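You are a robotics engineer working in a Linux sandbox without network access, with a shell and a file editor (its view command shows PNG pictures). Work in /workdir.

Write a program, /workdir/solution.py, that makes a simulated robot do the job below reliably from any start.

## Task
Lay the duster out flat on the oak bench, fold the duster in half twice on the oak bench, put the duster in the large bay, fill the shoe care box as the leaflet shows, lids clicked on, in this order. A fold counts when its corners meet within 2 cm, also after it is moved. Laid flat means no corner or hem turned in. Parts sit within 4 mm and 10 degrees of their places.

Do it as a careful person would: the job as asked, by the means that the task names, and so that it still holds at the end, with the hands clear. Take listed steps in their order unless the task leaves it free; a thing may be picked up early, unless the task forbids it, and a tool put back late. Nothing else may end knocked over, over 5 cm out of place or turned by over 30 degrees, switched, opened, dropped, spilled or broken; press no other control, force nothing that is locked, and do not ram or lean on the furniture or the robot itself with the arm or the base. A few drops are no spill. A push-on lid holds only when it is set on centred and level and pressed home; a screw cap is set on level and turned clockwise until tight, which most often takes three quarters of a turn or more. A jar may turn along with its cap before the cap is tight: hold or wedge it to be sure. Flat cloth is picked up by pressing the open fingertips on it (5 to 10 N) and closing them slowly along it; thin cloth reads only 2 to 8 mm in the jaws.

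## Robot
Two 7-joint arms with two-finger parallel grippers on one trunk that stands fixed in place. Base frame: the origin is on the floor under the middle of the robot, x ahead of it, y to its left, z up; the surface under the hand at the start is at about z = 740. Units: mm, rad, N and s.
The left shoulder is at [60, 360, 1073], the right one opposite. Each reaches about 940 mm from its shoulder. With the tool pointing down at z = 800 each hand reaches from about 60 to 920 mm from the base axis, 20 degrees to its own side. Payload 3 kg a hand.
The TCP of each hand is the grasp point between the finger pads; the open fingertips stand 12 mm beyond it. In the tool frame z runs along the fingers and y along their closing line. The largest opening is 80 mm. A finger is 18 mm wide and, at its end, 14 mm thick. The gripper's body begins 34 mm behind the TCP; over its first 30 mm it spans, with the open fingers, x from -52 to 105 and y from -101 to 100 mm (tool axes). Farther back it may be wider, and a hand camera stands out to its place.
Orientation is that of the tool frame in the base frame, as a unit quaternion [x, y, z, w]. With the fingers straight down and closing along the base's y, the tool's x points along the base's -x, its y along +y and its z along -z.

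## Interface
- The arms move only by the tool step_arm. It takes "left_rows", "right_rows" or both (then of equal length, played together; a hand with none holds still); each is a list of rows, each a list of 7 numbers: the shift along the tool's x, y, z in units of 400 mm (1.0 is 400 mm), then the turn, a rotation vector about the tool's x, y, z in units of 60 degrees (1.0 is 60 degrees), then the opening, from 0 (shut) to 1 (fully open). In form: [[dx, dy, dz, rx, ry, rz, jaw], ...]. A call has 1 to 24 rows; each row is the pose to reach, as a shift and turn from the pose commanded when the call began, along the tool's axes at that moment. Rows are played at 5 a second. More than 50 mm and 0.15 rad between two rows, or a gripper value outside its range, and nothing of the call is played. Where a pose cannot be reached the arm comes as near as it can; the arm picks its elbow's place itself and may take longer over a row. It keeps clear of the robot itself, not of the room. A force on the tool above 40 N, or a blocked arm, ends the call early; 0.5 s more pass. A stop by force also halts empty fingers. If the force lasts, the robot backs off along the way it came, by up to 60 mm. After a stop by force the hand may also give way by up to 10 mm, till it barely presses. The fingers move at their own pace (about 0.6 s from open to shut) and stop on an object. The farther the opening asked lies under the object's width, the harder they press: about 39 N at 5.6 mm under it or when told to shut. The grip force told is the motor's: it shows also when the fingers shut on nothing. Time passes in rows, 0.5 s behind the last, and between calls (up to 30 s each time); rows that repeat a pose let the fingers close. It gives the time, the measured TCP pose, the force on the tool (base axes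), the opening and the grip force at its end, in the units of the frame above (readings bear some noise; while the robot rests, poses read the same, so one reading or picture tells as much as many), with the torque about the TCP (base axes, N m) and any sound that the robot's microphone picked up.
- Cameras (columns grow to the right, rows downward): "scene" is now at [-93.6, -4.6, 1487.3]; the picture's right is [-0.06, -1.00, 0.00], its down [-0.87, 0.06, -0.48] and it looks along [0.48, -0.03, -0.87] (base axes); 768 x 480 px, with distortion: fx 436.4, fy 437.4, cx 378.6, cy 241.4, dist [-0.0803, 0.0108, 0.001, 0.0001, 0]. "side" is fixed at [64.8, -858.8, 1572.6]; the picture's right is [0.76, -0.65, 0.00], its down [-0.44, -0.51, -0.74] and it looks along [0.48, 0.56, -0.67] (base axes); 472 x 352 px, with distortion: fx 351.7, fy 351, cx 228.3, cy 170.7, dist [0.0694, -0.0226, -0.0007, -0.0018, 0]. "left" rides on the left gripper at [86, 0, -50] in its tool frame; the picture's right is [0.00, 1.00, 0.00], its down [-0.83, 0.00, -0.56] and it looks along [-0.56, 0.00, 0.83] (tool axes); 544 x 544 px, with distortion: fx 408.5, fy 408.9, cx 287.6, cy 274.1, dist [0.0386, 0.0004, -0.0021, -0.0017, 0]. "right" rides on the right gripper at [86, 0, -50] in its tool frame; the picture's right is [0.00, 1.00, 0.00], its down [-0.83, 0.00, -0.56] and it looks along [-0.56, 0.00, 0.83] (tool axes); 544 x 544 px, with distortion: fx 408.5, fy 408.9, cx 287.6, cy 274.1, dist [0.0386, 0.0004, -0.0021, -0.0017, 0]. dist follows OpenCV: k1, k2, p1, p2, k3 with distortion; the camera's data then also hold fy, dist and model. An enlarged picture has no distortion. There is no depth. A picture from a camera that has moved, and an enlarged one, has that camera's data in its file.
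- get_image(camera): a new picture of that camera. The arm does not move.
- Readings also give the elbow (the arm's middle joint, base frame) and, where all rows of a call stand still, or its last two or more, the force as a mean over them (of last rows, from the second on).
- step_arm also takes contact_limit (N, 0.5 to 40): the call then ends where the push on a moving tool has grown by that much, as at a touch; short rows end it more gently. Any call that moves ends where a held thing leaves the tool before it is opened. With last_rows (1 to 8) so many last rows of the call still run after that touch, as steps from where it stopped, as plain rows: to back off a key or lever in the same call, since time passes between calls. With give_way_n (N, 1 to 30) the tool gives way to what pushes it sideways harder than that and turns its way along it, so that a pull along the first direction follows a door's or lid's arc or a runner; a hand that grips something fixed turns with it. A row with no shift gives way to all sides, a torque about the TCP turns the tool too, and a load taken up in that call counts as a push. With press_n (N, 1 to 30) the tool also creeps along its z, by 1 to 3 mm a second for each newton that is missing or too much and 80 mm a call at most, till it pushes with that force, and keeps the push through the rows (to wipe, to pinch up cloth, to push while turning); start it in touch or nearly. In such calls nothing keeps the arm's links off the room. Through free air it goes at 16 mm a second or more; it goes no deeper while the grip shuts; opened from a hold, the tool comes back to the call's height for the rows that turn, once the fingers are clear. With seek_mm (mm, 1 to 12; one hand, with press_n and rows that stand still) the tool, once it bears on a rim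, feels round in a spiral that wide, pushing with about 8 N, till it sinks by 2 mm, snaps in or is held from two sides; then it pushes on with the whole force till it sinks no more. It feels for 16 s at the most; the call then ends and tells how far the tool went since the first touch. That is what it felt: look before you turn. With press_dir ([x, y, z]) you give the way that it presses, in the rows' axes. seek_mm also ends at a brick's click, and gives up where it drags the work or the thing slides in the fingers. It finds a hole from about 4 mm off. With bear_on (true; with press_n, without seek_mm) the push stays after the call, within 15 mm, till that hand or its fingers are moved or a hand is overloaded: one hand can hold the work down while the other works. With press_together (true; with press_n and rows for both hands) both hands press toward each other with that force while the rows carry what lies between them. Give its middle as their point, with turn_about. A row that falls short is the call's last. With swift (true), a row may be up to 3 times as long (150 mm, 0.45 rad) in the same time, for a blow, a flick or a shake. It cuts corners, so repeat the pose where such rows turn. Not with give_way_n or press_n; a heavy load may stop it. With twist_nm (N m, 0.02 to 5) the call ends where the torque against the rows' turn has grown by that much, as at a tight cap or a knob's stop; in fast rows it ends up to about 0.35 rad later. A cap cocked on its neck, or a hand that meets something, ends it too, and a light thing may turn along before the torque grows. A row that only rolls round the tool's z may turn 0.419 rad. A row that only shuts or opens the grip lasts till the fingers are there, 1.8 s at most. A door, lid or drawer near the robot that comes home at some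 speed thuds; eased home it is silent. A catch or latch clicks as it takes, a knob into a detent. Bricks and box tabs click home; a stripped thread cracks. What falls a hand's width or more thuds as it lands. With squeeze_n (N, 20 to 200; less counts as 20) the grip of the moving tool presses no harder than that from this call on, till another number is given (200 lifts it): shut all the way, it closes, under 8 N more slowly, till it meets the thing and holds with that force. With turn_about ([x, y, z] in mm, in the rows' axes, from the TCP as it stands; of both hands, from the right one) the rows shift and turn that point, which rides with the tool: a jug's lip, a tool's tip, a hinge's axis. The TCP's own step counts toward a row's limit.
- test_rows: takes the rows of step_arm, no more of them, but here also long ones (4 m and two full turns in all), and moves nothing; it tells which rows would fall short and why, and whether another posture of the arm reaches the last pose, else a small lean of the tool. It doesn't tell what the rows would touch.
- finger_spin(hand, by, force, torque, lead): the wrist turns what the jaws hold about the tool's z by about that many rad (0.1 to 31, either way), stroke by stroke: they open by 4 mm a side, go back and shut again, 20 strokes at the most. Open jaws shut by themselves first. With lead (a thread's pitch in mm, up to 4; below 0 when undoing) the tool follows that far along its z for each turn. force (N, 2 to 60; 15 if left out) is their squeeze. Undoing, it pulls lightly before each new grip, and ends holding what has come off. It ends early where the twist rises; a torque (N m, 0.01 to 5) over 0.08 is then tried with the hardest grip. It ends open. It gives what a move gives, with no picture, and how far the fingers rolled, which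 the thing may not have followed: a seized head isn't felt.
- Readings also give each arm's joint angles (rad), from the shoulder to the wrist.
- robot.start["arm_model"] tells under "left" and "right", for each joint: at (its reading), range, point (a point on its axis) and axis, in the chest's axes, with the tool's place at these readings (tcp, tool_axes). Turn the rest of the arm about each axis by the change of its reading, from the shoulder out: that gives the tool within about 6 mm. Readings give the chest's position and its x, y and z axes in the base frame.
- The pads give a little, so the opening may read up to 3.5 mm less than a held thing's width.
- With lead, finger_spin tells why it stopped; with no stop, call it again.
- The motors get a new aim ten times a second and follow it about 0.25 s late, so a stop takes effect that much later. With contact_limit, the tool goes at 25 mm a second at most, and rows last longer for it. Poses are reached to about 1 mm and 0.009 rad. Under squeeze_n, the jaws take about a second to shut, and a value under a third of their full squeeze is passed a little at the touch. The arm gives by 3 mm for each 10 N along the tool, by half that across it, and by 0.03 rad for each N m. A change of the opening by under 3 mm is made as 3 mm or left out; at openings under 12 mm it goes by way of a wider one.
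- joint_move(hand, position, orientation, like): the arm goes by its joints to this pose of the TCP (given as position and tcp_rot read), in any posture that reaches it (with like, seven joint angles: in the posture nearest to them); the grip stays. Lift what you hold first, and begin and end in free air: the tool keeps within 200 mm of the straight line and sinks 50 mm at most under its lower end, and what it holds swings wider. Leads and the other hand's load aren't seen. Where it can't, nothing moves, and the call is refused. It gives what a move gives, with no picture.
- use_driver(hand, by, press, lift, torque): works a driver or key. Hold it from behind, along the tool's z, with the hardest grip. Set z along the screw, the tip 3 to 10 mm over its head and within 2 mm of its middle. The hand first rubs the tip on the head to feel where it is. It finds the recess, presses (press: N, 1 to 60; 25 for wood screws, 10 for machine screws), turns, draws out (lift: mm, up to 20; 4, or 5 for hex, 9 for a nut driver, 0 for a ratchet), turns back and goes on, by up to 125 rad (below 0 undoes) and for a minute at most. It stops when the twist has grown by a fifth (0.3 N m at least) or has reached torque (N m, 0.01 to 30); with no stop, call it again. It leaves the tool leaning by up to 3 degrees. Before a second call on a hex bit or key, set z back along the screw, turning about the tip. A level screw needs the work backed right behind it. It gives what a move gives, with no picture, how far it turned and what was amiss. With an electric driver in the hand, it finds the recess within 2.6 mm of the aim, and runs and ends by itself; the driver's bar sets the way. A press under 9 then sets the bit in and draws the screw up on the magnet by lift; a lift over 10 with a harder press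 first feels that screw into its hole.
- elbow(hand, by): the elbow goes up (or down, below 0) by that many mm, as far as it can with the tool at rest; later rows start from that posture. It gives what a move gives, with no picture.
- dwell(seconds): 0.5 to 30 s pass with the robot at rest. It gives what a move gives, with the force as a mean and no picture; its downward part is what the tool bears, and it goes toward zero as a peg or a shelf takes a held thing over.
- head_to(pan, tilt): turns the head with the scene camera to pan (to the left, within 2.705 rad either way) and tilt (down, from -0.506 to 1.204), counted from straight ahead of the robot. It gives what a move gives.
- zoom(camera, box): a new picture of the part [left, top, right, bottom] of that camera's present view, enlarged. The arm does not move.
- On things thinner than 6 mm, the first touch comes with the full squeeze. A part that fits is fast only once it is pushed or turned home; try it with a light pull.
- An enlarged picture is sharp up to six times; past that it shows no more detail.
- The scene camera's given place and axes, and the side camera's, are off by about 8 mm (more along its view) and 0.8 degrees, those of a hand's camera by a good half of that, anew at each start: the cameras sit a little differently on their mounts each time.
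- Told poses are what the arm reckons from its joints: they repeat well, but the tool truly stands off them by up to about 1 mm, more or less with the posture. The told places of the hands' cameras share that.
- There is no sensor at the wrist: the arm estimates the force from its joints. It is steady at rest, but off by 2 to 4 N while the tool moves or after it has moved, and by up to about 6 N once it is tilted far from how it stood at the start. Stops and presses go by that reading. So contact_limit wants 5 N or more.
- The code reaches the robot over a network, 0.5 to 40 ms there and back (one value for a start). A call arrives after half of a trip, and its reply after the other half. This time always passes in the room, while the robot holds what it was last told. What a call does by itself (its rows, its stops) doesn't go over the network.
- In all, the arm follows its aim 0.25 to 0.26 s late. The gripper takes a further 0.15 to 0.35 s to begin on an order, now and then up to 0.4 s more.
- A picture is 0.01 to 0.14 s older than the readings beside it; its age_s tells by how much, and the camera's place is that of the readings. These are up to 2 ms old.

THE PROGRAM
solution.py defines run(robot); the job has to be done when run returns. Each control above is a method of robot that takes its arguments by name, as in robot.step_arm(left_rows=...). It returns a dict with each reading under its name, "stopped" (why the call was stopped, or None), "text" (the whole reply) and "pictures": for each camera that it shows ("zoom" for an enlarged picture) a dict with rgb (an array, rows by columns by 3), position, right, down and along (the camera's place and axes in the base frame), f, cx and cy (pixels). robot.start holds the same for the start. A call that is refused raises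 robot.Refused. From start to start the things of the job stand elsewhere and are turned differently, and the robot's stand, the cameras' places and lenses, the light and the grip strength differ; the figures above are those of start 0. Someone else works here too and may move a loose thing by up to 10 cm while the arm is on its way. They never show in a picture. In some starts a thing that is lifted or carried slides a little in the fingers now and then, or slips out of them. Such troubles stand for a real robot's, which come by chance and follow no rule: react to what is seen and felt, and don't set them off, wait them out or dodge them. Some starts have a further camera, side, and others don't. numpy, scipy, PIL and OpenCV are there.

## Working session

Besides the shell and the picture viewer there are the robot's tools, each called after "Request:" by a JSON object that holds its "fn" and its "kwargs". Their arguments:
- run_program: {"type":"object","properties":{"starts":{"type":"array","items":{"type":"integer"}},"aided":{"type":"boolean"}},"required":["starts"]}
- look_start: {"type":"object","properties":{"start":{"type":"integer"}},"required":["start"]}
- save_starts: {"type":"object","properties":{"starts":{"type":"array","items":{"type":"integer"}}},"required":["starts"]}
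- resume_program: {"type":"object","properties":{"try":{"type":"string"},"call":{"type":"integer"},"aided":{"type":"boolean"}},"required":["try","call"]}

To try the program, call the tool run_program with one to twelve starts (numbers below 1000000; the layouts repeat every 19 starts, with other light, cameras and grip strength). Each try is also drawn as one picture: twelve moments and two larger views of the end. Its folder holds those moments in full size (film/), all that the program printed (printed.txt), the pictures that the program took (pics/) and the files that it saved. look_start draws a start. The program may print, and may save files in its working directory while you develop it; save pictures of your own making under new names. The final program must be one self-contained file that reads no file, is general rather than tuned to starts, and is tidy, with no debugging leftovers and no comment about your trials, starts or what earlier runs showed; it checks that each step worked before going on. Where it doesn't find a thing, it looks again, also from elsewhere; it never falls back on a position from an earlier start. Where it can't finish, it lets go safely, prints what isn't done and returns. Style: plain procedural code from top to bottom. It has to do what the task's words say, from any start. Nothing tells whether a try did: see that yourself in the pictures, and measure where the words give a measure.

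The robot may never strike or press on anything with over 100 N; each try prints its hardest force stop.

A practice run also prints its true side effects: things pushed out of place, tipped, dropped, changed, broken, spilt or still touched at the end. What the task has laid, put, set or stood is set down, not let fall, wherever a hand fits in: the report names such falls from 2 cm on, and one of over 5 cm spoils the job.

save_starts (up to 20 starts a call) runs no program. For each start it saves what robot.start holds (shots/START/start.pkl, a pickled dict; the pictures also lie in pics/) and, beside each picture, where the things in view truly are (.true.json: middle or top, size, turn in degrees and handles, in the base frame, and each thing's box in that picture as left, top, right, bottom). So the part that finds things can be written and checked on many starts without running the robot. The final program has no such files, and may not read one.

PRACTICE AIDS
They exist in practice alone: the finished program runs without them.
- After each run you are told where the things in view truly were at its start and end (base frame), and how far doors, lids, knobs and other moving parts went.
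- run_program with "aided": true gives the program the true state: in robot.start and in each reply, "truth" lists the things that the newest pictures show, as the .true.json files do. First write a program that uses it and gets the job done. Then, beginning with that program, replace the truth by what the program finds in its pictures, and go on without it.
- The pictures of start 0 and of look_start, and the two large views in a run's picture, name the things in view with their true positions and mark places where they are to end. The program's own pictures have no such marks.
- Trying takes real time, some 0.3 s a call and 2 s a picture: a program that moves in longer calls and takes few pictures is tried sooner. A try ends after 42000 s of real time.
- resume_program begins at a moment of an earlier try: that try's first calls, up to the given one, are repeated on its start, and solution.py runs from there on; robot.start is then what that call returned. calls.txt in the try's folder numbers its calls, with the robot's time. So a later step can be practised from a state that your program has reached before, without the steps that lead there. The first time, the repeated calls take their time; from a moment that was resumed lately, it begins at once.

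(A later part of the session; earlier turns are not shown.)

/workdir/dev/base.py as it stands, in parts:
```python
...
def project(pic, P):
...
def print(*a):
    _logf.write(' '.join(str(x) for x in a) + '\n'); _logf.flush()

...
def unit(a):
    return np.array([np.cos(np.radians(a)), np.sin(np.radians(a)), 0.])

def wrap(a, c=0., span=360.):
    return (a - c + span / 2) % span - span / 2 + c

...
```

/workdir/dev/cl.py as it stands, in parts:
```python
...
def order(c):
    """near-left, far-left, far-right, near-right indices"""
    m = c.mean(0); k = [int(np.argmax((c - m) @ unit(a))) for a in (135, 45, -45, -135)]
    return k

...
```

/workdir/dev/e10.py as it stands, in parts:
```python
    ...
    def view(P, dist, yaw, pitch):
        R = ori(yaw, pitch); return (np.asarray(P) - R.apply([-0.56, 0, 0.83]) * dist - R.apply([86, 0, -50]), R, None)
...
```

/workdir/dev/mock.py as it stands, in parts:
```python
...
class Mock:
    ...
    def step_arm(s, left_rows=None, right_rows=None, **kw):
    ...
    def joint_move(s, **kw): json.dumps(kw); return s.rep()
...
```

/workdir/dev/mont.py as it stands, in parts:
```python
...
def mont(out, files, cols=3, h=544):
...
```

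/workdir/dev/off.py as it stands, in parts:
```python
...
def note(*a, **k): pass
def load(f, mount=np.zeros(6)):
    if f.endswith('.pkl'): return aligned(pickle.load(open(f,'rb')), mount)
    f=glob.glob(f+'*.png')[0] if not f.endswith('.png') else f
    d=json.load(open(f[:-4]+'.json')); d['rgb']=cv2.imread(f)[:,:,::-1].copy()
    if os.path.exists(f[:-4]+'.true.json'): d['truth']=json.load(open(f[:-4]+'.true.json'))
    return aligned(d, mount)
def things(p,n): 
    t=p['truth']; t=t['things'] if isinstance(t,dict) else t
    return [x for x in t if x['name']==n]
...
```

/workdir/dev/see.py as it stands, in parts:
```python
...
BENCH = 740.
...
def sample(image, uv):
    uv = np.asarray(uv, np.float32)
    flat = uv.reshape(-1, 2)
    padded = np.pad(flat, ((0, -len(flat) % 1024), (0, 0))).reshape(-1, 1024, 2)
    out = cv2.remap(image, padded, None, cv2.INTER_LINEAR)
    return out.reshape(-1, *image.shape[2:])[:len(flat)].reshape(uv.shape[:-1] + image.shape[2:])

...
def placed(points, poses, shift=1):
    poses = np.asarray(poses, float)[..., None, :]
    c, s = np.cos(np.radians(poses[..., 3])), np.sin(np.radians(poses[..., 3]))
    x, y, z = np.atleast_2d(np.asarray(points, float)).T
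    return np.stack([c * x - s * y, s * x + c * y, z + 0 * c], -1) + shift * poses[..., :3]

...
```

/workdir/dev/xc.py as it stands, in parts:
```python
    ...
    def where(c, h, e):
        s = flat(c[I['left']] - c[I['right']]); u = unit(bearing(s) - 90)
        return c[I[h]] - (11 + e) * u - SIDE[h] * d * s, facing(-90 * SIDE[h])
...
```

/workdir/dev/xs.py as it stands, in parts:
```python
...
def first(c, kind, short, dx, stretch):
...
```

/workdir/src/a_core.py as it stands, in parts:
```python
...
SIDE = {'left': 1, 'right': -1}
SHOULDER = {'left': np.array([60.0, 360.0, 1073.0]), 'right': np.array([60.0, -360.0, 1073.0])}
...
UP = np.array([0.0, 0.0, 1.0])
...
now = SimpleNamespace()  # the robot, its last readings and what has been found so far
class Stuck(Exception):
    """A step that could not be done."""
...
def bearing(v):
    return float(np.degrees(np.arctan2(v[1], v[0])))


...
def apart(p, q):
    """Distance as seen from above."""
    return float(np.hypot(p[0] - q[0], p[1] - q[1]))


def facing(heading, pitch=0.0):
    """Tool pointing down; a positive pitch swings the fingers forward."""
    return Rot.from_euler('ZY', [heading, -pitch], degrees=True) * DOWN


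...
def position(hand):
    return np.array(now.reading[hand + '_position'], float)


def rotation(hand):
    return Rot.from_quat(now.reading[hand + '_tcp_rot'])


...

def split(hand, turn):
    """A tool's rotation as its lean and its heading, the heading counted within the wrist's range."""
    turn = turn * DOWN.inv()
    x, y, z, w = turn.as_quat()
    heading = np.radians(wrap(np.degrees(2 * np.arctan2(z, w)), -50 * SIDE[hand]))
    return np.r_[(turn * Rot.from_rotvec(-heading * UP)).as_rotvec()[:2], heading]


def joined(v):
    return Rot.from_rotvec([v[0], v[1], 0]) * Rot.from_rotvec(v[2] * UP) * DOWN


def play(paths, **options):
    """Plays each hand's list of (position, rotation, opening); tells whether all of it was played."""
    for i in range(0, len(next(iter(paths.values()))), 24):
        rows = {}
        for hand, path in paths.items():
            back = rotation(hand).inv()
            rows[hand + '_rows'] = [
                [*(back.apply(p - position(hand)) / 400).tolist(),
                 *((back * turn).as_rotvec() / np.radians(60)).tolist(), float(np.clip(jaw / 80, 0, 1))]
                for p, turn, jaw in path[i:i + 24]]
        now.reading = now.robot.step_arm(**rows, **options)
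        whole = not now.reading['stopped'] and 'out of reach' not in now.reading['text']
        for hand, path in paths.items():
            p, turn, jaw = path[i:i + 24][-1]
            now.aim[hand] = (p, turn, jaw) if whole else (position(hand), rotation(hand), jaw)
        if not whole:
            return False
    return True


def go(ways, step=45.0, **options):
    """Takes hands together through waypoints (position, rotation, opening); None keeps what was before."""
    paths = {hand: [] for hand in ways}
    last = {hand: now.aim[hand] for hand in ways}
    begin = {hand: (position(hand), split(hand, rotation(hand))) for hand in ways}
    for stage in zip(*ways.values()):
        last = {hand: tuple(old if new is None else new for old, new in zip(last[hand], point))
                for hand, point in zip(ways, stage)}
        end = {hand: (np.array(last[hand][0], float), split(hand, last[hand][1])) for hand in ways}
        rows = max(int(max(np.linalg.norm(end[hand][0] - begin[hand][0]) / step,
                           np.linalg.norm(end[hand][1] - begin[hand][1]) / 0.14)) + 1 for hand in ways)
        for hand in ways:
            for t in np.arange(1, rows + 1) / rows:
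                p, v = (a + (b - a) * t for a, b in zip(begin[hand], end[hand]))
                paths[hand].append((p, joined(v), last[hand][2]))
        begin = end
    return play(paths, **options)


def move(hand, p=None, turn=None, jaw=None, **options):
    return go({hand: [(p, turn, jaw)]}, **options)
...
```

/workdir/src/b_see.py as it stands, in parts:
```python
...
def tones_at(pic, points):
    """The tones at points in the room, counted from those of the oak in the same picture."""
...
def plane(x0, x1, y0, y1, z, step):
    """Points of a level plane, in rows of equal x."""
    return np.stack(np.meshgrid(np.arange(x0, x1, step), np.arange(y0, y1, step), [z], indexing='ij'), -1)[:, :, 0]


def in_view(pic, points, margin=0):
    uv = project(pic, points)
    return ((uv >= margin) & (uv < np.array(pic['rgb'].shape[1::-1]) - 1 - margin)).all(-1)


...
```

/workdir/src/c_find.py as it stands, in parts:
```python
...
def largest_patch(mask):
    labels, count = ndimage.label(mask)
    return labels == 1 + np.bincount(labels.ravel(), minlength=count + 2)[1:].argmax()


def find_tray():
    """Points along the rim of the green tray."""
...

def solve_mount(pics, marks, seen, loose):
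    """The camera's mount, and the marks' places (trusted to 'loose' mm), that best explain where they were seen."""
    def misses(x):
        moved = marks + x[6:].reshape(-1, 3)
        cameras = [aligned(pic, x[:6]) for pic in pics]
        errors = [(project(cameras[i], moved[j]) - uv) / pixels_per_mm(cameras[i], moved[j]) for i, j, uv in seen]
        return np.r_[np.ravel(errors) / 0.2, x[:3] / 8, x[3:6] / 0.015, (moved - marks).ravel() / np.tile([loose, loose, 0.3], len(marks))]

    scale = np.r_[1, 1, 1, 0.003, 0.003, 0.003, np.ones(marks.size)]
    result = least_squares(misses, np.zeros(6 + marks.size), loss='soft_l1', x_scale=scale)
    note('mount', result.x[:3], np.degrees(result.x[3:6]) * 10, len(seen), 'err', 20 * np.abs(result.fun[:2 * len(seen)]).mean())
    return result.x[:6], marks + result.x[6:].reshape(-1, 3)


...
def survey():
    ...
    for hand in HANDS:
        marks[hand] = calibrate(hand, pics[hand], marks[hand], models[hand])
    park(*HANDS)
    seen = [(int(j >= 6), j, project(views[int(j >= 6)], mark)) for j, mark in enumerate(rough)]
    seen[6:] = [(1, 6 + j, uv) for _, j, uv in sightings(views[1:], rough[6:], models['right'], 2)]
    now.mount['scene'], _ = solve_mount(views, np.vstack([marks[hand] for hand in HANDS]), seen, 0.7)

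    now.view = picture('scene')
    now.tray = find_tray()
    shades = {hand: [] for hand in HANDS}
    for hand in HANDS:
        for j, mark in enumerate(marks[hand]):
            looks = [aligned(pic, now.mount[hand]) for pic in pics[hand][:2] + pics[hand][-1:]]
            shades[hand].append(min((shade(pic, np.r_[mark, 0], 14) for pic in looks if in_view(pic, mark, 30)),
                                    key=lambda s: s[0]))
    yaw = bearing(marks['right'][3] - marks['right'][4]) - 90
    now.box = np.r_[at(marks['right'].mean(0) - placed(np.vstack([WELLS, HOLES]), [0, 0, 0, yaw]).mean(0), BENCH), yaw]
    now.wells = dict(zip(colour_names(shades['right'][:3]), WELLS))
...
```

View /workdir/tmp/m.png

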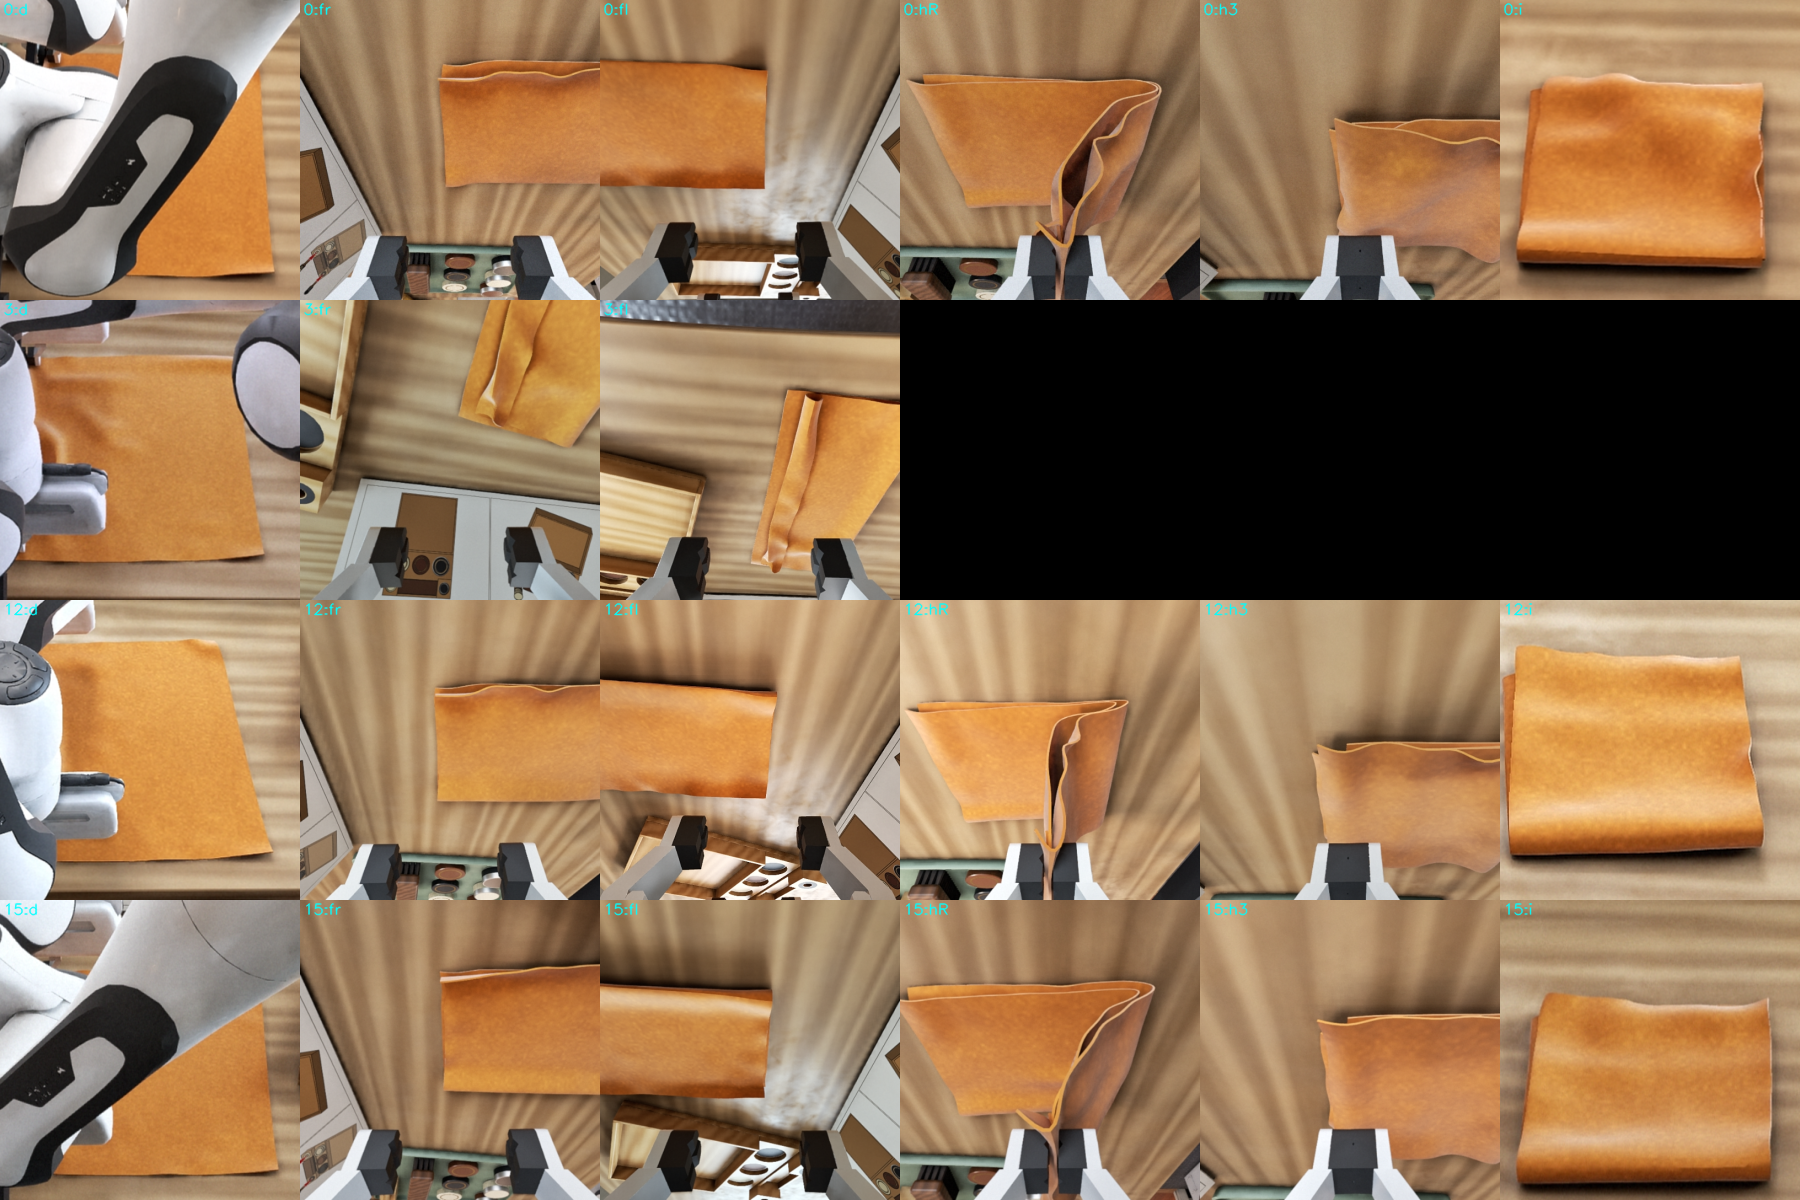

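```bash
cd /workdir && cat > src/d_outline.py <<'E'


# ---------------------------------------------------------------- seeing the duster

DUSTER = 292.0  # the length of its hems


def orange(pic, points):
    """Above zero where a point has the duster's colour: pinker than oak in its sheen, deeper in its folds."""
    bright, red, yellow = np.moveaxis(tones_at(pic, points), -1, 0)
    sheen = red - 0.2 * yellow + 0.25 * bright - 0.045
    deep = (red + 0.4 * yellow + 0.38 * np.maximum(bright, -1.0) - 0.25) / 3
    return np.where(in_view(pic, points), np.clip(np.maximum(sheen, deep), -0.06, 0.06), -0.06)


def outline(pic, centre, reach, z=2.0):
    """The duster's outline as it shows on a level plane: a point for each mm, anticlockwise; else None."""
    points = plane(centre[0] - reach, centre[0] + reach, centre[1] - reach, centre[1] + reach, BENCH + z, 1)
    disc = cv2.getStructuringElement(cv2.MORPH_ELLIPSE, (7, 7))
    mask = (ndimage.gaussian_filter(orange(pic, points), 0.8) > 0).astype(np.uint8)
    mask = ndimage.binary_fill_holes(cv2.morphologyEx(mask, cv2.MORPH_CLOSE, disc)).astype(np.uint8)
    core = largest_patch(cv2.morphologyEx(mask, cv2.MORPH_OPEN, disc, iterations=3)).astype(np.uint8)
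    if core.sum() < 2500:
        return None
    mask &= cv2.dilate(core, disc, iterations=5)
    rim = max(cv2.findContours(mask, cv2.RETR_EXTERNAL, cv2.CHAIN_APPROX_NONE)[0], key=len)[:, 0]
    rim = ndimage.gaussian_filter1d(points[rim[:, 1], rim[:, 0]], 1.0, axis=0, mode='wrap')
    along = np.r_[0, np.cumsum(np.linalg.norm(np.diff(rim, axis=0), axis=1))]
    return np.stack([np.interp(np.arange(along[-1]), along, v) for v in rim.T], 1)


def line_through(points):
    """A point and the direction of the straight line that most of the points follow, in their order."""
    dx, dy, x, y = cv2.fitLine(points[:, :2].astype(np.float32), cv2.DIST_L1, 0, 0.01, 0.001)[:, 0]
    way = np.array([dx, dy, 0.0])
    return np.array([x, y, points[0, 2]], float), way * np.sign(way @ (points[-1] - points[0]))


def crossing(a, b):
    (p, u), (q, v) = a, b
    return p + u * np.cross(q - p, v)[2] / np.cross(u, v)[2]


def hem(rim, p, way, begin, end):
    """The line that an outline follows near a stretch of the line from p along a bearing; else None."""
    along, across = (rim - p) @ unit(way), (rim - p) @ unit(way + 90)
    near = np.flatnonzero((along > begin) & (along < end) & (np.abs(across) < 18))
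    return line_through(rim[near[np.argsort(along[near])]]) if len(near) > 0.6 * (end - begin) else None


def tips(rim):
    """An outline's points that may be corners, with the bearings of their hems and how far from square they are."""
    ahead, behind = np.roll(rim, -14, 0) - rim, rim - np.roll(rim, 14, 0)
    bend = np.degrees(np.arctan2(np.cross(behind, ahead)[:, 2], (behind * ahead).sum(1)))
    found = []
    for i in np.flatnonzero((bend > 50) & (bend == ndimage.maximum_filter1d(bend, 25, mode='wrap'))):
        sides = [np.take(rim, i + way * np.arange(4, 26), 0, mode='wrap') for way in (1, -1)]
        lines = [line_through(side) for side in sides]
        angle = wrap(bearing(lines[1][1]) - bearing(lines[0][1]), 180)
        if 35 < angle < 135 and apart(crossing(*lines), rim[i]) < 7:
            crooked = sum(np.abs(np.cross(side - p, way)[:, 2]).mean() for side, (p, way) in zip(sides, lines))
            found.append(SimpleNamespace(
                at=crossing(*lines), hems=[bearing(way) for _, way in lines], inward=bearing(lines[0][1]) + angle / 2,
                flaw=abs(angle - 90) / 15 + 2 * crooked + apart(crossing(*lines), rim[i]) / 2))
    return found


def sheet(rim, yaw=0.0):
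    """An outline as four straight sides, anticlockwise from the near right corner for one who faces along yaw.

    Gives the corners, the sides' lengths and how far the outline strays from them; None if it has no such sides.
    """
    middle, size, turn = cv2.minAreaRect(rim[:, :2].astype(np.float32))
    yaw = wrap(turn, yaw, 90)
    size = np.array(size[::-1] if round((yaw - turn) / 90) % 2 else size)
    rough = placed(np.c_[size / 2 * [[-1, -1], [1, -1], [1, 1], [-1, 1]], np.zeros(4)], [*middle, rim[0, 2], yaw])
    lines = [hem(rim, rough[i], yaw + 90 * i, 0.12 * size[i % 2], 0.88 * size[i % 2]) for i in range(4)]
    if any(line is None for line in lines):
        return None
    corners = np.array([crossing(lines[i - 1], lines[i]) for i in range(4)])
    inside = np.min([np.cross(way, rim - p)[:, 2] for p, way in lines], axis=0)
    return SimpleNamespace(
        corners=corners, middle=corners.mean(0), stray=float(np.abs(inside).max()),
        sides=np.array([apart(corners[i], corners[i - 3]) for i in range(4)]),
        yaw=yaw + np.mean([wrap(bearing(way) - yaw - 90 * i) for i, (_, way) in enumerate(lines)]))
E
cat > tmp/t1.py <<'E'
exec(open('/workdir/dev/off.py').read())
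for n,z in (('b',2),('f',4),('i',8),('s',8)):
  for f in sorted(glob.glob(f'runs/037_*/my_{n}.pkl')):
    p=load(f); d=things(p,'duster')[0]; t0=time.time(); rim=outline(p,d['centre'],220,z); s=sheet(rim,-15 if n=='s' else 0)
    print(f[5:], None if s is None else (s.sides.round(), round(s.stray,1), round(s.yaw,1)), round(time.time()-t0,2))
E
python3 tmp/t1.py
```

```text
037_start0/my_b.pkl (array([289., 290., 284., 289.]), 7.4, np.float64(-0.6)) 0.07
037_start12/my_b.pkl (array([297., 295., 295., 294.]), 5.8, np.float64(2.7)) 0.06
037_start13/my_b.pkl (array([292., 291., 287., 290.]), 6.2, np.float64(0.4)) 0.06
037_start15/my_b.pkl (array([289., 287., 284., 290.]), 7.3, np.float64(1.9)) 0.06
037_start2/my_b.pkl (array([287., 290., 289., 291.]), 5.3, np.float64(3.7)) 0.06
037_start3/my_b.pkl (array([286., 283., 282., 287.]), 5.5, np.float64(1.4)) 0.06
037_start6/my_b.pkl (array([301., 302., 297., 300.]), 6.9, np.float64(2.3)) 0.06
037_start9/my_b.pkl (array([300., 298., 297., 296.]), 6.7, np.float64(2.1)) 0.06
037_start0/my_f.pkl (array([290., 143., 290., 146.]), 9.3, np.float64(0.4)) 0.06
037_start12/my_f.pkl (array([299., 145., 296., 150.]), 14.3, np.float64(3.3)) 0.06
037_start13/my_f.pkl (array([293., 141., 291., 143.]), 15.1, np.float64(0.9)) 0.06
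037_start15/my_f.pkl (array([287., 142., 295., 140.]), 14.1, np.float64(0.8)) 0.06
037_start2/my_f.pkl (array([289., 142., 292., 148.]), 11.3, np.float64(4.1)) 0.06
037_start3/my_f.pkl None 0.06
037_start6/my_f.pkl (array([304., 148., 300., 151.]), 13.1, np.float64(3.1)) 0.06
037_start9/my_f.pkl (array([300., 146., 301., 149.]), 12.6, np.float64(2.4)) 0.06
037_start0/my_i.pkl (array([133., 149., 140., 147.]), 7.8, np.float64(-2.1)) 0.06
037_start12/my_i.pkl (array([143., 154., 160., 153.]), 8.0, np.float64(-0.4)) 0.06
037_start13/my_i.pkl (array([141., 148., 156., 145.]), 3.9, np.float64(-0.0)) 0.06
037_start15/my_i.pkl (array([133., 150., 154., 146.]), 10.9, np.float64(-1.8)) 0.06
037_start2/my_i.pkl (array([149., 171., 144., 173.]), 9.9, np.float64(-1.9)) 0.06
037_start6/my_i.pkl (array([142., 162., 156., 151.]), 12.7, np.float64(-0.9)) 0.06
037_start9/my_i.pkl (array([142., 155., 156., 148.]), 10.0, np.float64(-1.7)) 0.06
037_start0/my_s.pkl (array([156., 144., 157., 141.]), 7.0, np.float64(-5.8)) 0.06
037_start12/my_s.pkl (array([166., 150., 158., 153.]), 16.7, np.float64(-24.4)) 0.06
037_start13/my_s.pkl (array([156., 150., 154., 145.]), 12.6, np.float64(4.9)) 0.06
037_start15/my_s.pkl (array([155., 139., 157., 148.]), 13.7, np.float64(-35.9)) 0.06
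037_start2/my_s.pkl (array([171., 160., 168., 139.]), 9.9, np.float64(-17.4)) 0.06
037_start6/my_s.pkl (array([163., 145., 170., 152.]), 15.2, np.float64(-29.9)) 0.06
037_start9/my_s.pkl (array([163., 144., 165., 152.]), 14.8, np.float64(-38.5)) 0.06
```

```bash
cd /workdir && python3 - <<'E'
s=open('src/c_find.py').read()
s=s.replace('''def solve_mount(''','''def find_edge():
    """How far ahead the bench begins."""
    points = plane(120, 540, -220, 160, BENCH, 2)
    bright, red, yellow = np.moveaxis(tones_at(now.view, points), -1, 0)
    oak = ((bright > -0.45) & (red > -0.1) & (yellow > -0.2)).mean(1)
    rise = np.convolve(oak, np.r_[np.ones(12), -np.ones(12)] / 12, 'valid')
    if rise.max() < 0.4:
        raise Stuck("the bench's edge is not in sight")
    return points[rise.argmax() + 12, 0, 0]


def find_leaflet():
    """The two ends of the white leaflet's foot, the right one first."""
    points = plane(now.edge + 280, now.edge + 640, -520, 420, BENCH, 2)
    bright, red, yellow = np.moveaxis(ndimage.median_filter(tones_at(now.view, points), (3, 3, 1)), -1, 0)
    white = (bright > -0.7) & (red < -0.1) & (yellow < -0.2) & (red - yellow > 0)
    white = largest_patch(ndimage.binary_opening(ndimage.binary_closing(white, iterations=2), iterations=3))
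    columns = np.flatnonzero(white.sum(0) > 10)
    if len(columns) < 100:
        raise Stuck('the leaflet is not in sight')
    foot = points[white.argmax(0)[columns], columns]
    p, way = line_through(foot)
    along = ((foot - p) @ way)[np.abs(np.cross(foot - p, way)[:, 2]) < 6]
    return np.array([p + way * along.min(), p + way * along.max()])


def solve_mount(''')
open('src/c_find.py','w').write(s)
E
cat > tmp/t1.py <<'E'
exec(open('/workdir/dev/off.py').read())
B=[(645,-62),(745,-162),(745,38),(745,-62),(695,-12),(695,38),(645,-12),(645,-62),(645,-62),(695,38),(695,38),(645,-112),(645,-162),(695,-62),(645,-62),(795,-12),(645,-62),(695,-12),(695,38)]
for f in sorted(glob.glob('runs/019_*/my_scene.pkl'))+[f'shots/{k}/pics/000_scene' for k in range(0,19,2)]:
    k=int(re.search(r'(?:start|shots/)(\d+)',f).group(1)); now.view=load(f); now.edge=find_edge(); L=find_leaflet()
    print(k, now.edge-(B[k][0]-395), (L[:,:2]-[B[k][0]+34,B[k][1]]).round().tolist())
E
python3 tmp/t1.py
```

```text
1 0.0 [[49.0, 72.0], [63.0, 286.0]]
11 2.0 [[10.0, -96.0], [26.0, 206.0]]Traceback (most recent call last):
  File "/workdir/tmp/t1.py", line 4, in <module>
    k=int(re.search(r'(?:start|shots/)(\d+)',f).group(1)); now.view=load(f); now.edge=find_edge(); L=find_leaflet()
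                                                                                                     ~~~~~~~~~~~~^^
  File "<string>", line 128, in find_leaflet
Stuck: the leaflet is not in sight
```

```bash
cd /workdir && cat > tmp/t1.py <<'E'
exec(open('/workdir/dev/off.py').read())
ims=[]
for f in sorted(glob.glob('runs/019_*/my_scene.pkl'))[:8]:
    now.view=load(f); now.edge=find_edge()
    points = plane(now.edge + 280, now.edge + 640, -520, 420, BENCH, 2)
    t=ndimage.median_filter(tones_at(now.view, points), (3, 3, 1)); bright, red, yellow = np.moveaxis(t, -1, 0)
    white = (bright > -0.7) & (red < -0.1) & (yellow < -0.2) & (red - yellow > 0)
    rgb=sample(now.view['rgb'],project(now.view,points)); m=rgb.copy(); m[white]=(0,0,255)
    print(now.view['oak'], t[85:95,230:260].reshape(-1,3).mean(0))
    ims.append(np.hstack([rgb[::-1,::-1,::-1],m[::-1,::-1,::-1]]))
mont('tmp/m.png',ims,2,180)
E
python3 tmp/t1.py
```

```text
[5.01 0.15 0.23] [-0.18 -0.07 -0.14]
[4.98 0.17 0.27] [ 0.3  -0.14 -0.21]
[5.17 0.13 0.19] [-0.17 -0.07 -0.13]
[4.98 0.16 0.23] [ 0.3  -0.15 -0.21]
[5.09 0.11 0.2 ] [ 0.17 -0.13 -0.21]
[4.94 0.21 0.22] [ 0.25 -0.11 -0.15]
[4.95 0.17 0.26] [ 0.23 -0.16 -0.23]
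[4.97 0.16 0.25] [ 0.12 -0.12 -0.17]
```

View /workdir/tmp/m.png

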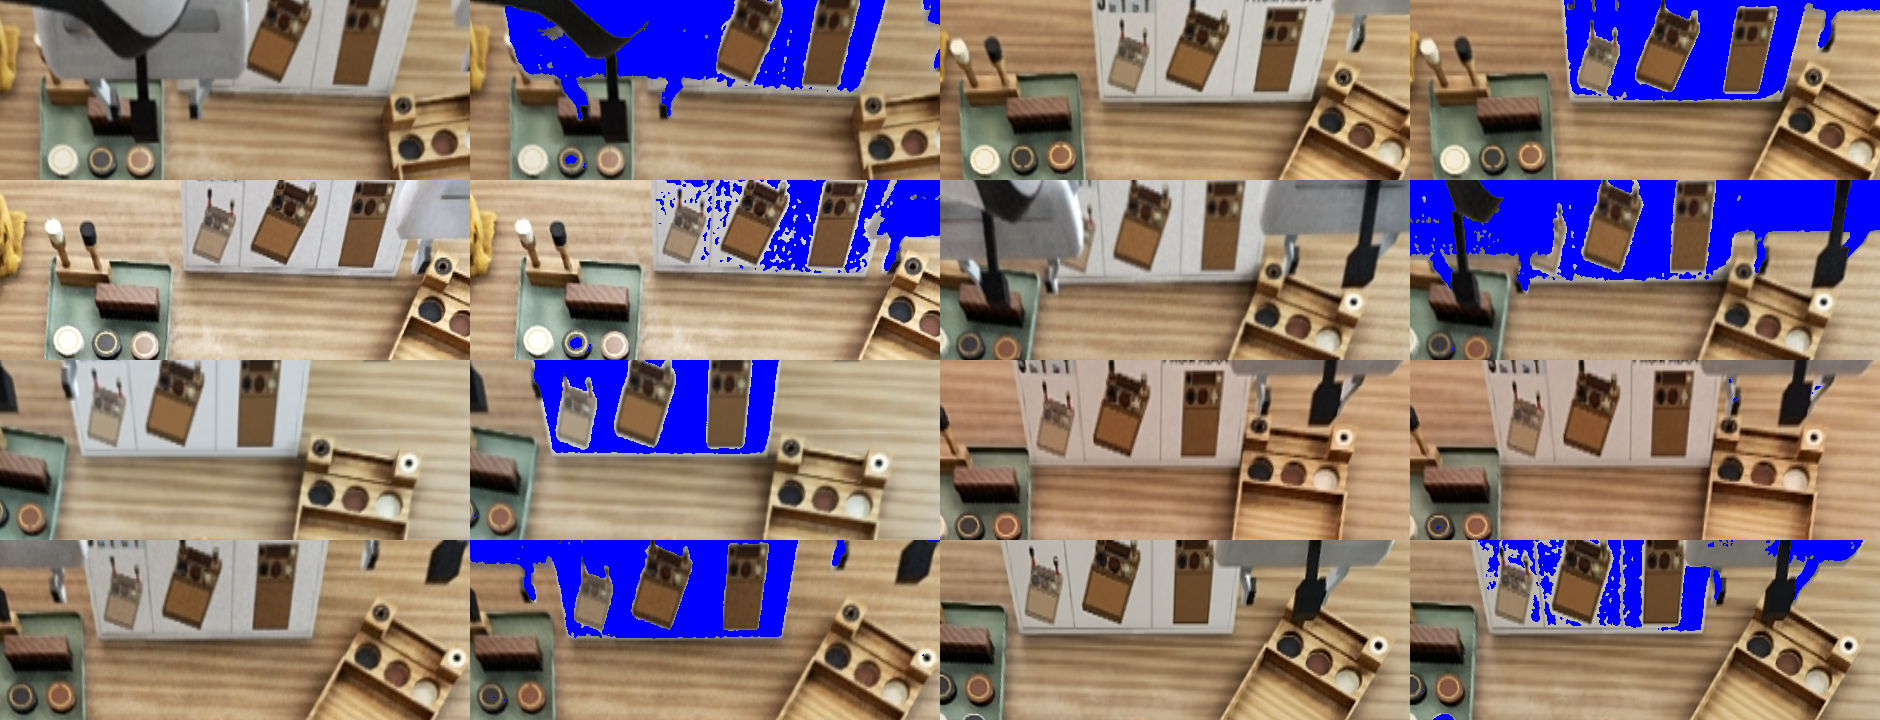

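```bash
cd /workdir && ls runs/037_start0/pics | head -8; cat > tmp/t1.py <<'E'
exec(open('/workdir/dev/off.py').read())
ims=[]; seen=set()
for d in sorted(glob.glob('runs/0[23]*_start*'))[::-1]:
    k=int(re.search(r'start(\d+)',d).group(1)); fs=sorted(glob.glob(d+'/pics/*scene.png'))
    if k in seen or len(fs)<3: continue
    f=[f for f in fs if abs(json.load(open(f[:-4]+'.json'))['along'][2]+0.783)<0.03]
    if len(f)<2: continue
    seen.add(k); now.view=load(f[1]); now.edge=find_edge()
    points = plane(now.edge + 280, now.edge + 640, -520, 420, BENCH, 2)
    t=ndimage.median_filter(tones_at(now.view, points), (3, 3, 1)); bright, red, yellow = np.moveaxis(t, -1, 0)
    rgb=sample(now.view['rgb'],project(now.view,points)); g=np.clip(-(red+yellow)*255/0.5,0,255).astype(np.uint8)
    print(k, f[1], now.view['oak'])
    ims.append(np.hstack([rgb[::-1,::-1,::-1],np.dstack([g[::-1,::-1]]*3)]))
mont('tmp/m.png',ims,2,180)
E
python3 tmp/t1.py
```

```text
000_left.json
000_left.png
000_right.json
000_right.png
000_scene.json
000_scene.png
000_side.json
000_side.png
13 runs/039_start13/pics/086_scene.png [5.06 0.15 0.21]
9 runs/037_start9/pics/003_scene.png [4.99 0.16 0.24]
6 runs/037_start6/pics/003_scene.png [4.96 0.17 0.26]
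3 runs/037_start3/pics/003_scene.png [5.03 0.15 0.17]
2 runs/037_start2/pics/003_scene.png [4.91 0.22 0.24]
15 runs/037_start15/pics/004_scene.png [5.   0.16 0.23]
12 runs/037_start12/pics/004_scene.png [5.19 0.13 0.19]
0 runs/037_start0/pics/004_scene.png [5.04 0.19 0.27]
```

View /workdir/tmp/m.png

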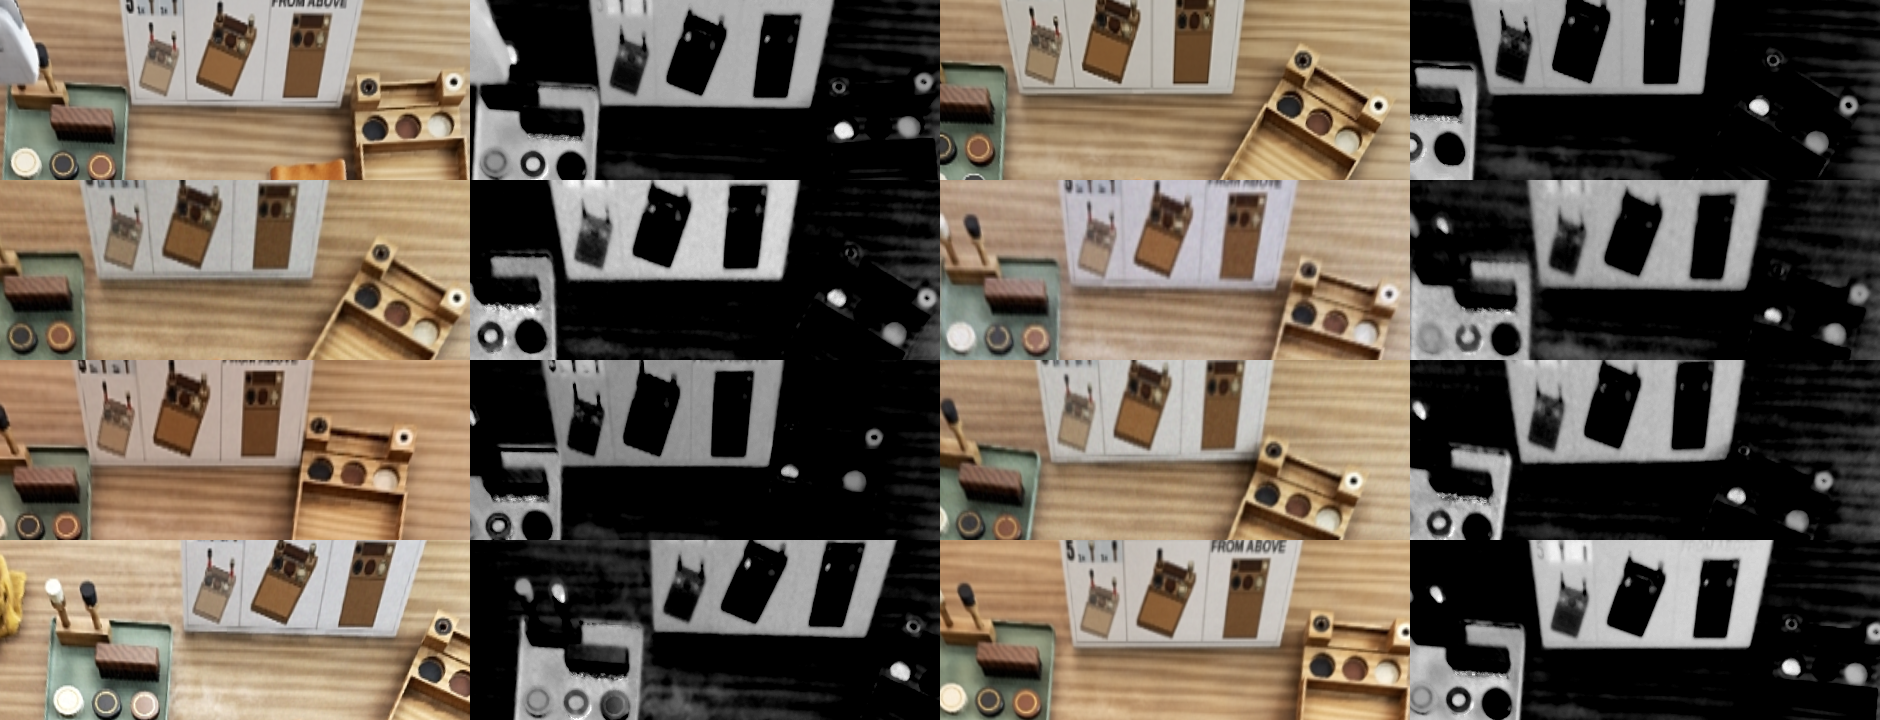

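```bash
cd /workdir && python3 - <<'E'
s=open('src/c_find.py').read()
s=s.replace("white = (bright > -0.7) & (red < -0.1) & (yellow < -0.2) & (red - yellow > 0)","white = (bright > -0.7) & (red + yellow < -0.2) & (yellow - red < 0.04)")
s=s.replace("points = plane(now.edge + 280, now.edge + 640, -520, 420, BENCH, 2)","points = plane(now.edge + 280, now.edge + 700, -560, 460, BENCH, 2)")
s=s.replace("""    now.tray = find_tray()
    shades""","""    now.edge = find_edge()
    now.tray, now.leaflet = find_tray(), find_leaflet()
    shades""")
open('src/c_find.py','w').write(s)

s=open('src/a_core.py').read()
a=s.index('def play(')
s=s[:a]+'''def play(paths, **options):
    """Plays each hand's list of (position, rotation, opening); tells whether all of it was played."""
    for i in range(0, len(next(iter(paths.values()))), 24):
        rows = {}
        for hand, path in paths.items():
            back = now.turn[hand].inv()
            rows[hand + '_rows'] = [
                [*(back.apply(p - position(hand)) / 400).tolist(),
                 *((back * turn).as_rotvec() / np.radians(60)).tolist(), float(np.clip(jaw / 80, 0, 1))]
                for p, turn, jaw in path[i:i + 24]]
        now.reading = now.robot.step_arm(**rows, **options)
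        whole = not now.reading['stopped'] and 'out of reach' not in now.reading['text']
        for hand, path in paths.items():
            p, turn, now.jaw[hand] = path[i:i + 24][-1]
            astray = (rotation(hand).inv() * turn).magnitude() > (0.06 if 'press_n' in options else 0.02)
            now.turn[hand] = turn if whole and not astray else rotation(hand)
            if (astray or np.linalg.norm(position(hand) - p) > 3) and not options: note('  miss', hand, position(hand) - p, (rotation(hand).inv() * turn).magnitude())
        if not whole:
            return False
    return True


def go(ways, step=45.0, **options):
    """Takes hands together through waypoints (position, rotation, opening); None keeps what was before."""
    paths = {hand: [] for hand in ways}
    last = {hand: (position(hand), now.turn[hand], now.jaw[hand]) for hand in ways}
    for stage in zip(*ways.values()):
        goal = {hand: tuple(old if new is None else new for old, new in zip(last[hand], point))
                for hand, point in zip(ways, stage)}
        begin, end = ({hand: np.r_[pose[hand][0], split(hand, pose[hand][1])] for hand in ways} for pose in (last, goal))
        rows = 1 + int(max(max(np.linalg.norm(d[:3]) / step, np.linalg.norm(d[3:]) / 0.14)
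                           for d in (end[hand] - begin[hand] for hand in ways)))
        for hand in ways:
            paths[hand] += [(v[:3], joined(v[3:]), goal[hand][2]) for v in np.linspace(begin[hand], end[hand], rows + 1)[1:]]
        last = goal
    return play(paths, **options)


def move(hand, p=None, turn=None, jaw=None, **options):
    return go({hand: [(p, turn, jaw)]}, **options)


def stay(hands, rows, jaw=None, **options):
    """Keeps hands where they are for some rows."""
    return play({hand: [(position(hand), now.turn[hand], now.jaw[hand] if jaw is None else jaw)] * rows
                 for hand in hands}, **options)


def rise(hands, by, jaw=None):
    return go({hand: [(position(hand) + by * UP, None, jaw)] for hand in hands})


def untwist(hand, p=None, turn=None):
    """Takes an arm to a pose, or leaves its hand where it is, in the posture with the elbow on top."""
    p, turn = position(hand) if p is None else p, now.turn[hand] if turn is None else turn
    like = [0, 0, 0, 2.2, 0, 1, float(split(hand, turn)[2])]
    try:
        now.reading = now.robot.joint_move(hand=hand, position=np.asarray(p, float).tolist(),
                                           orientation=turn.as_quat().tolist(), like=like)
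    except now.robot.Refused as refusal:
        note('refused', refusal)
        return False
    now.turn[hand] = turn if (rotation(hand).inv() * turn).magnitude() < 0.02 else rotation(hand)
    note('untwisted', hand, now.reading[hand + '_joint angles'])
    return True


def travel(ways, step=45.0):
    """A move through free air that has to arrive; an arm that falls short goes on alone."""
    if go(ways, step):
        return
    if now.reading['stopped'] and max(np.linalg.norm(force(hand)) for hand in ways) > 15:
        raise Stuck('a hand ran into something')
    for hand, way in ways.items():
        p, turn, jaw = (next((point[i] for point in way[::-1] if point[i] is not None), None) for i in range(3))
        if not move(hand, p, turn, jaw) and not (untwist(hand) and move(hand, p, turn, jaw)):
            raise Stuck('the %s hand does not get where it should' % hand)


def leaned(hand, p, turn):
    """The rotation, tipped as far as the arm needs it very near the robot or very far from its shoulder."""
    way = at(np.subtract(p, SHOULDER[hand]), 0)
    out = np.arcsin(np.clip((np.linalg.norm(way) - 765) / 210, 0, 0.5))
    return Rot.from_rotvec(np.cross(way, UP) / np.linalg.norm(way) * out) * turn


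def park(*hands):
    """Lifts hands and draws them aside, out of the head camera's view of the bench."""
    travel({hand: [(at(position(hand), max(position(hand)[2], BENCH + 150)), None, None),
                   ([500, 370 * SIDE[hand], BENCH + 290], facing(0), None)] for hand in hands})
    for hand in hands:
        if abs(now.reading[hand + '_joint angles'][2]) > 0.6:
            untwist(hand)
'''
s=s.replace('''def split(hand''','''def force(hand):
    return np.array(now.reading[hand + '_contact_force'], float)


def split(hand''')
open('src/a_core.py','w').write(s)
E
cat > tmp/t1.py <<'E'
exec(open('/workdir/dev/off.py').read())
B=[(645,-62),(745,-162),(745,38),(745,-62),(695,-12),(695,38),(645,-12),(645,-62),(645,-62),(695,38),(695,38),(645,-112),(645,-162),(695,-62),(645,-62),(795,-12),(645,-62),(695,-12),(695,38)]
for k,n in ((9,3),(6,3),(3,3),(2,3),(15,4),(12,4),(0,4)):
    now.view=load(f'runs/037_start{k}/pics/00{n}_scene.png'); now.edge=find_edge(); L=find_leaflet()
    print(k, now.edge-(B[k][0]-395), (L[:,:2]-[B[k][0]+34,B[k][1]]).round().tolist())
E
python3 tmp/t1.py; grep -h "joints" runs/03[5-7]_*/log.txt | head -12; grep -h TEXT runs/03[3-9]_*/log.txt runs/04*/log.txt | sed -E 's/^[0-9]*\|[0-9]* *TEXT //; s/[-0-9.]+/N/g' | cut -c1-200 | sort | uniq -c | sort -rn | head -20
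```

```text
9 6.0 [[29.0, -202.0], [29.0, 220.0]]
6 -2.0 [[11.0, -192.0], [11.0, 236.0]]
3 -10.0 [[-17.0, -186.0], [-11.0, 218.0]]
2 -24.0 [[-23.0, -216.0], [-23.0, 198.0]]
15 -30.0 [[-19.0, -192.0], [-24.0, 206.0]]
12 -4.0 [[13.0, -210.0], [25.0, 212.0]]
0 -14.0 [[-19.0, -198.0], [-19.0, 212.0]]
59|114 joints left [-0.88,-0.44,0.93,2.7,0.49,0.81,-0.35]
60|116 joints2 left [-0.15,-0.28,0.17,2.7,0.08,0.73,-0.05]
58|113 joints left [-1.7,0.47,2.0,2.6,-0.57,0.84,0.74]
59|117 joints2 left [0.16,-0.22,0.17,2.6,0.05,0.72,0.29]
58|104 joints left [-1.9,0.31,2.0,2.5,-0.41,0.80,0.39]
59|108 joints2 left [0.03,-0.13,0.06,2.5,0.01,0.74,0.09]
58|107 joints left [-1.0,0.25,1.0,2.2,-0.28,0.82,0.15]
59|109 joints2 left [0.02,0.13,-0.07,2.2,0.01,0.80,-0.05]
58|105 joints left [-1.0,0.00,0.96,2.4,-0.01,0.76,-0.03]
59|107 joints2 left [-1.0,0.00,0.96,2.4,-0.01,0.75,-0.04]
58|102 joints left [-0.89,0.01,0.95,2.4,0.00,0.76,0.06]
59|104 joints2 left [-0.89,0.01,0.94,2.4,0.00,0.76,0.06]
     15 stopped in row N (right hand): the held thing left the tool; the commanded pose is now the measured one
      5 stopped in row N (right hand): the force on the tool passed its limit at N N (the readings are from after the stop); the commanded pose is now the measured one
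      5 left hand out of reach, approached as far as the arm can: row N (row N: the arm would meet the other arm; short by N mm and N rad)
      3 stopped in row N (left hand): the held thing left the tool; the commanded pose is now the measured one
      1 stopped in row N (right hand): the force on the tool passed its limit at N N (the readings are from after the stop) (hand on the other arm); the commanded pose is now the measured one
      1 stopped in row N (left hand): the force on the tool passed its limit at N N (the readings are from after the stop) (hand on the other arm); the commanded pose is now the measured one
      1 left hand out of reach, approached as far as the arm can: row N (row N: the arm is stretched; short by N mm and N rad)
```

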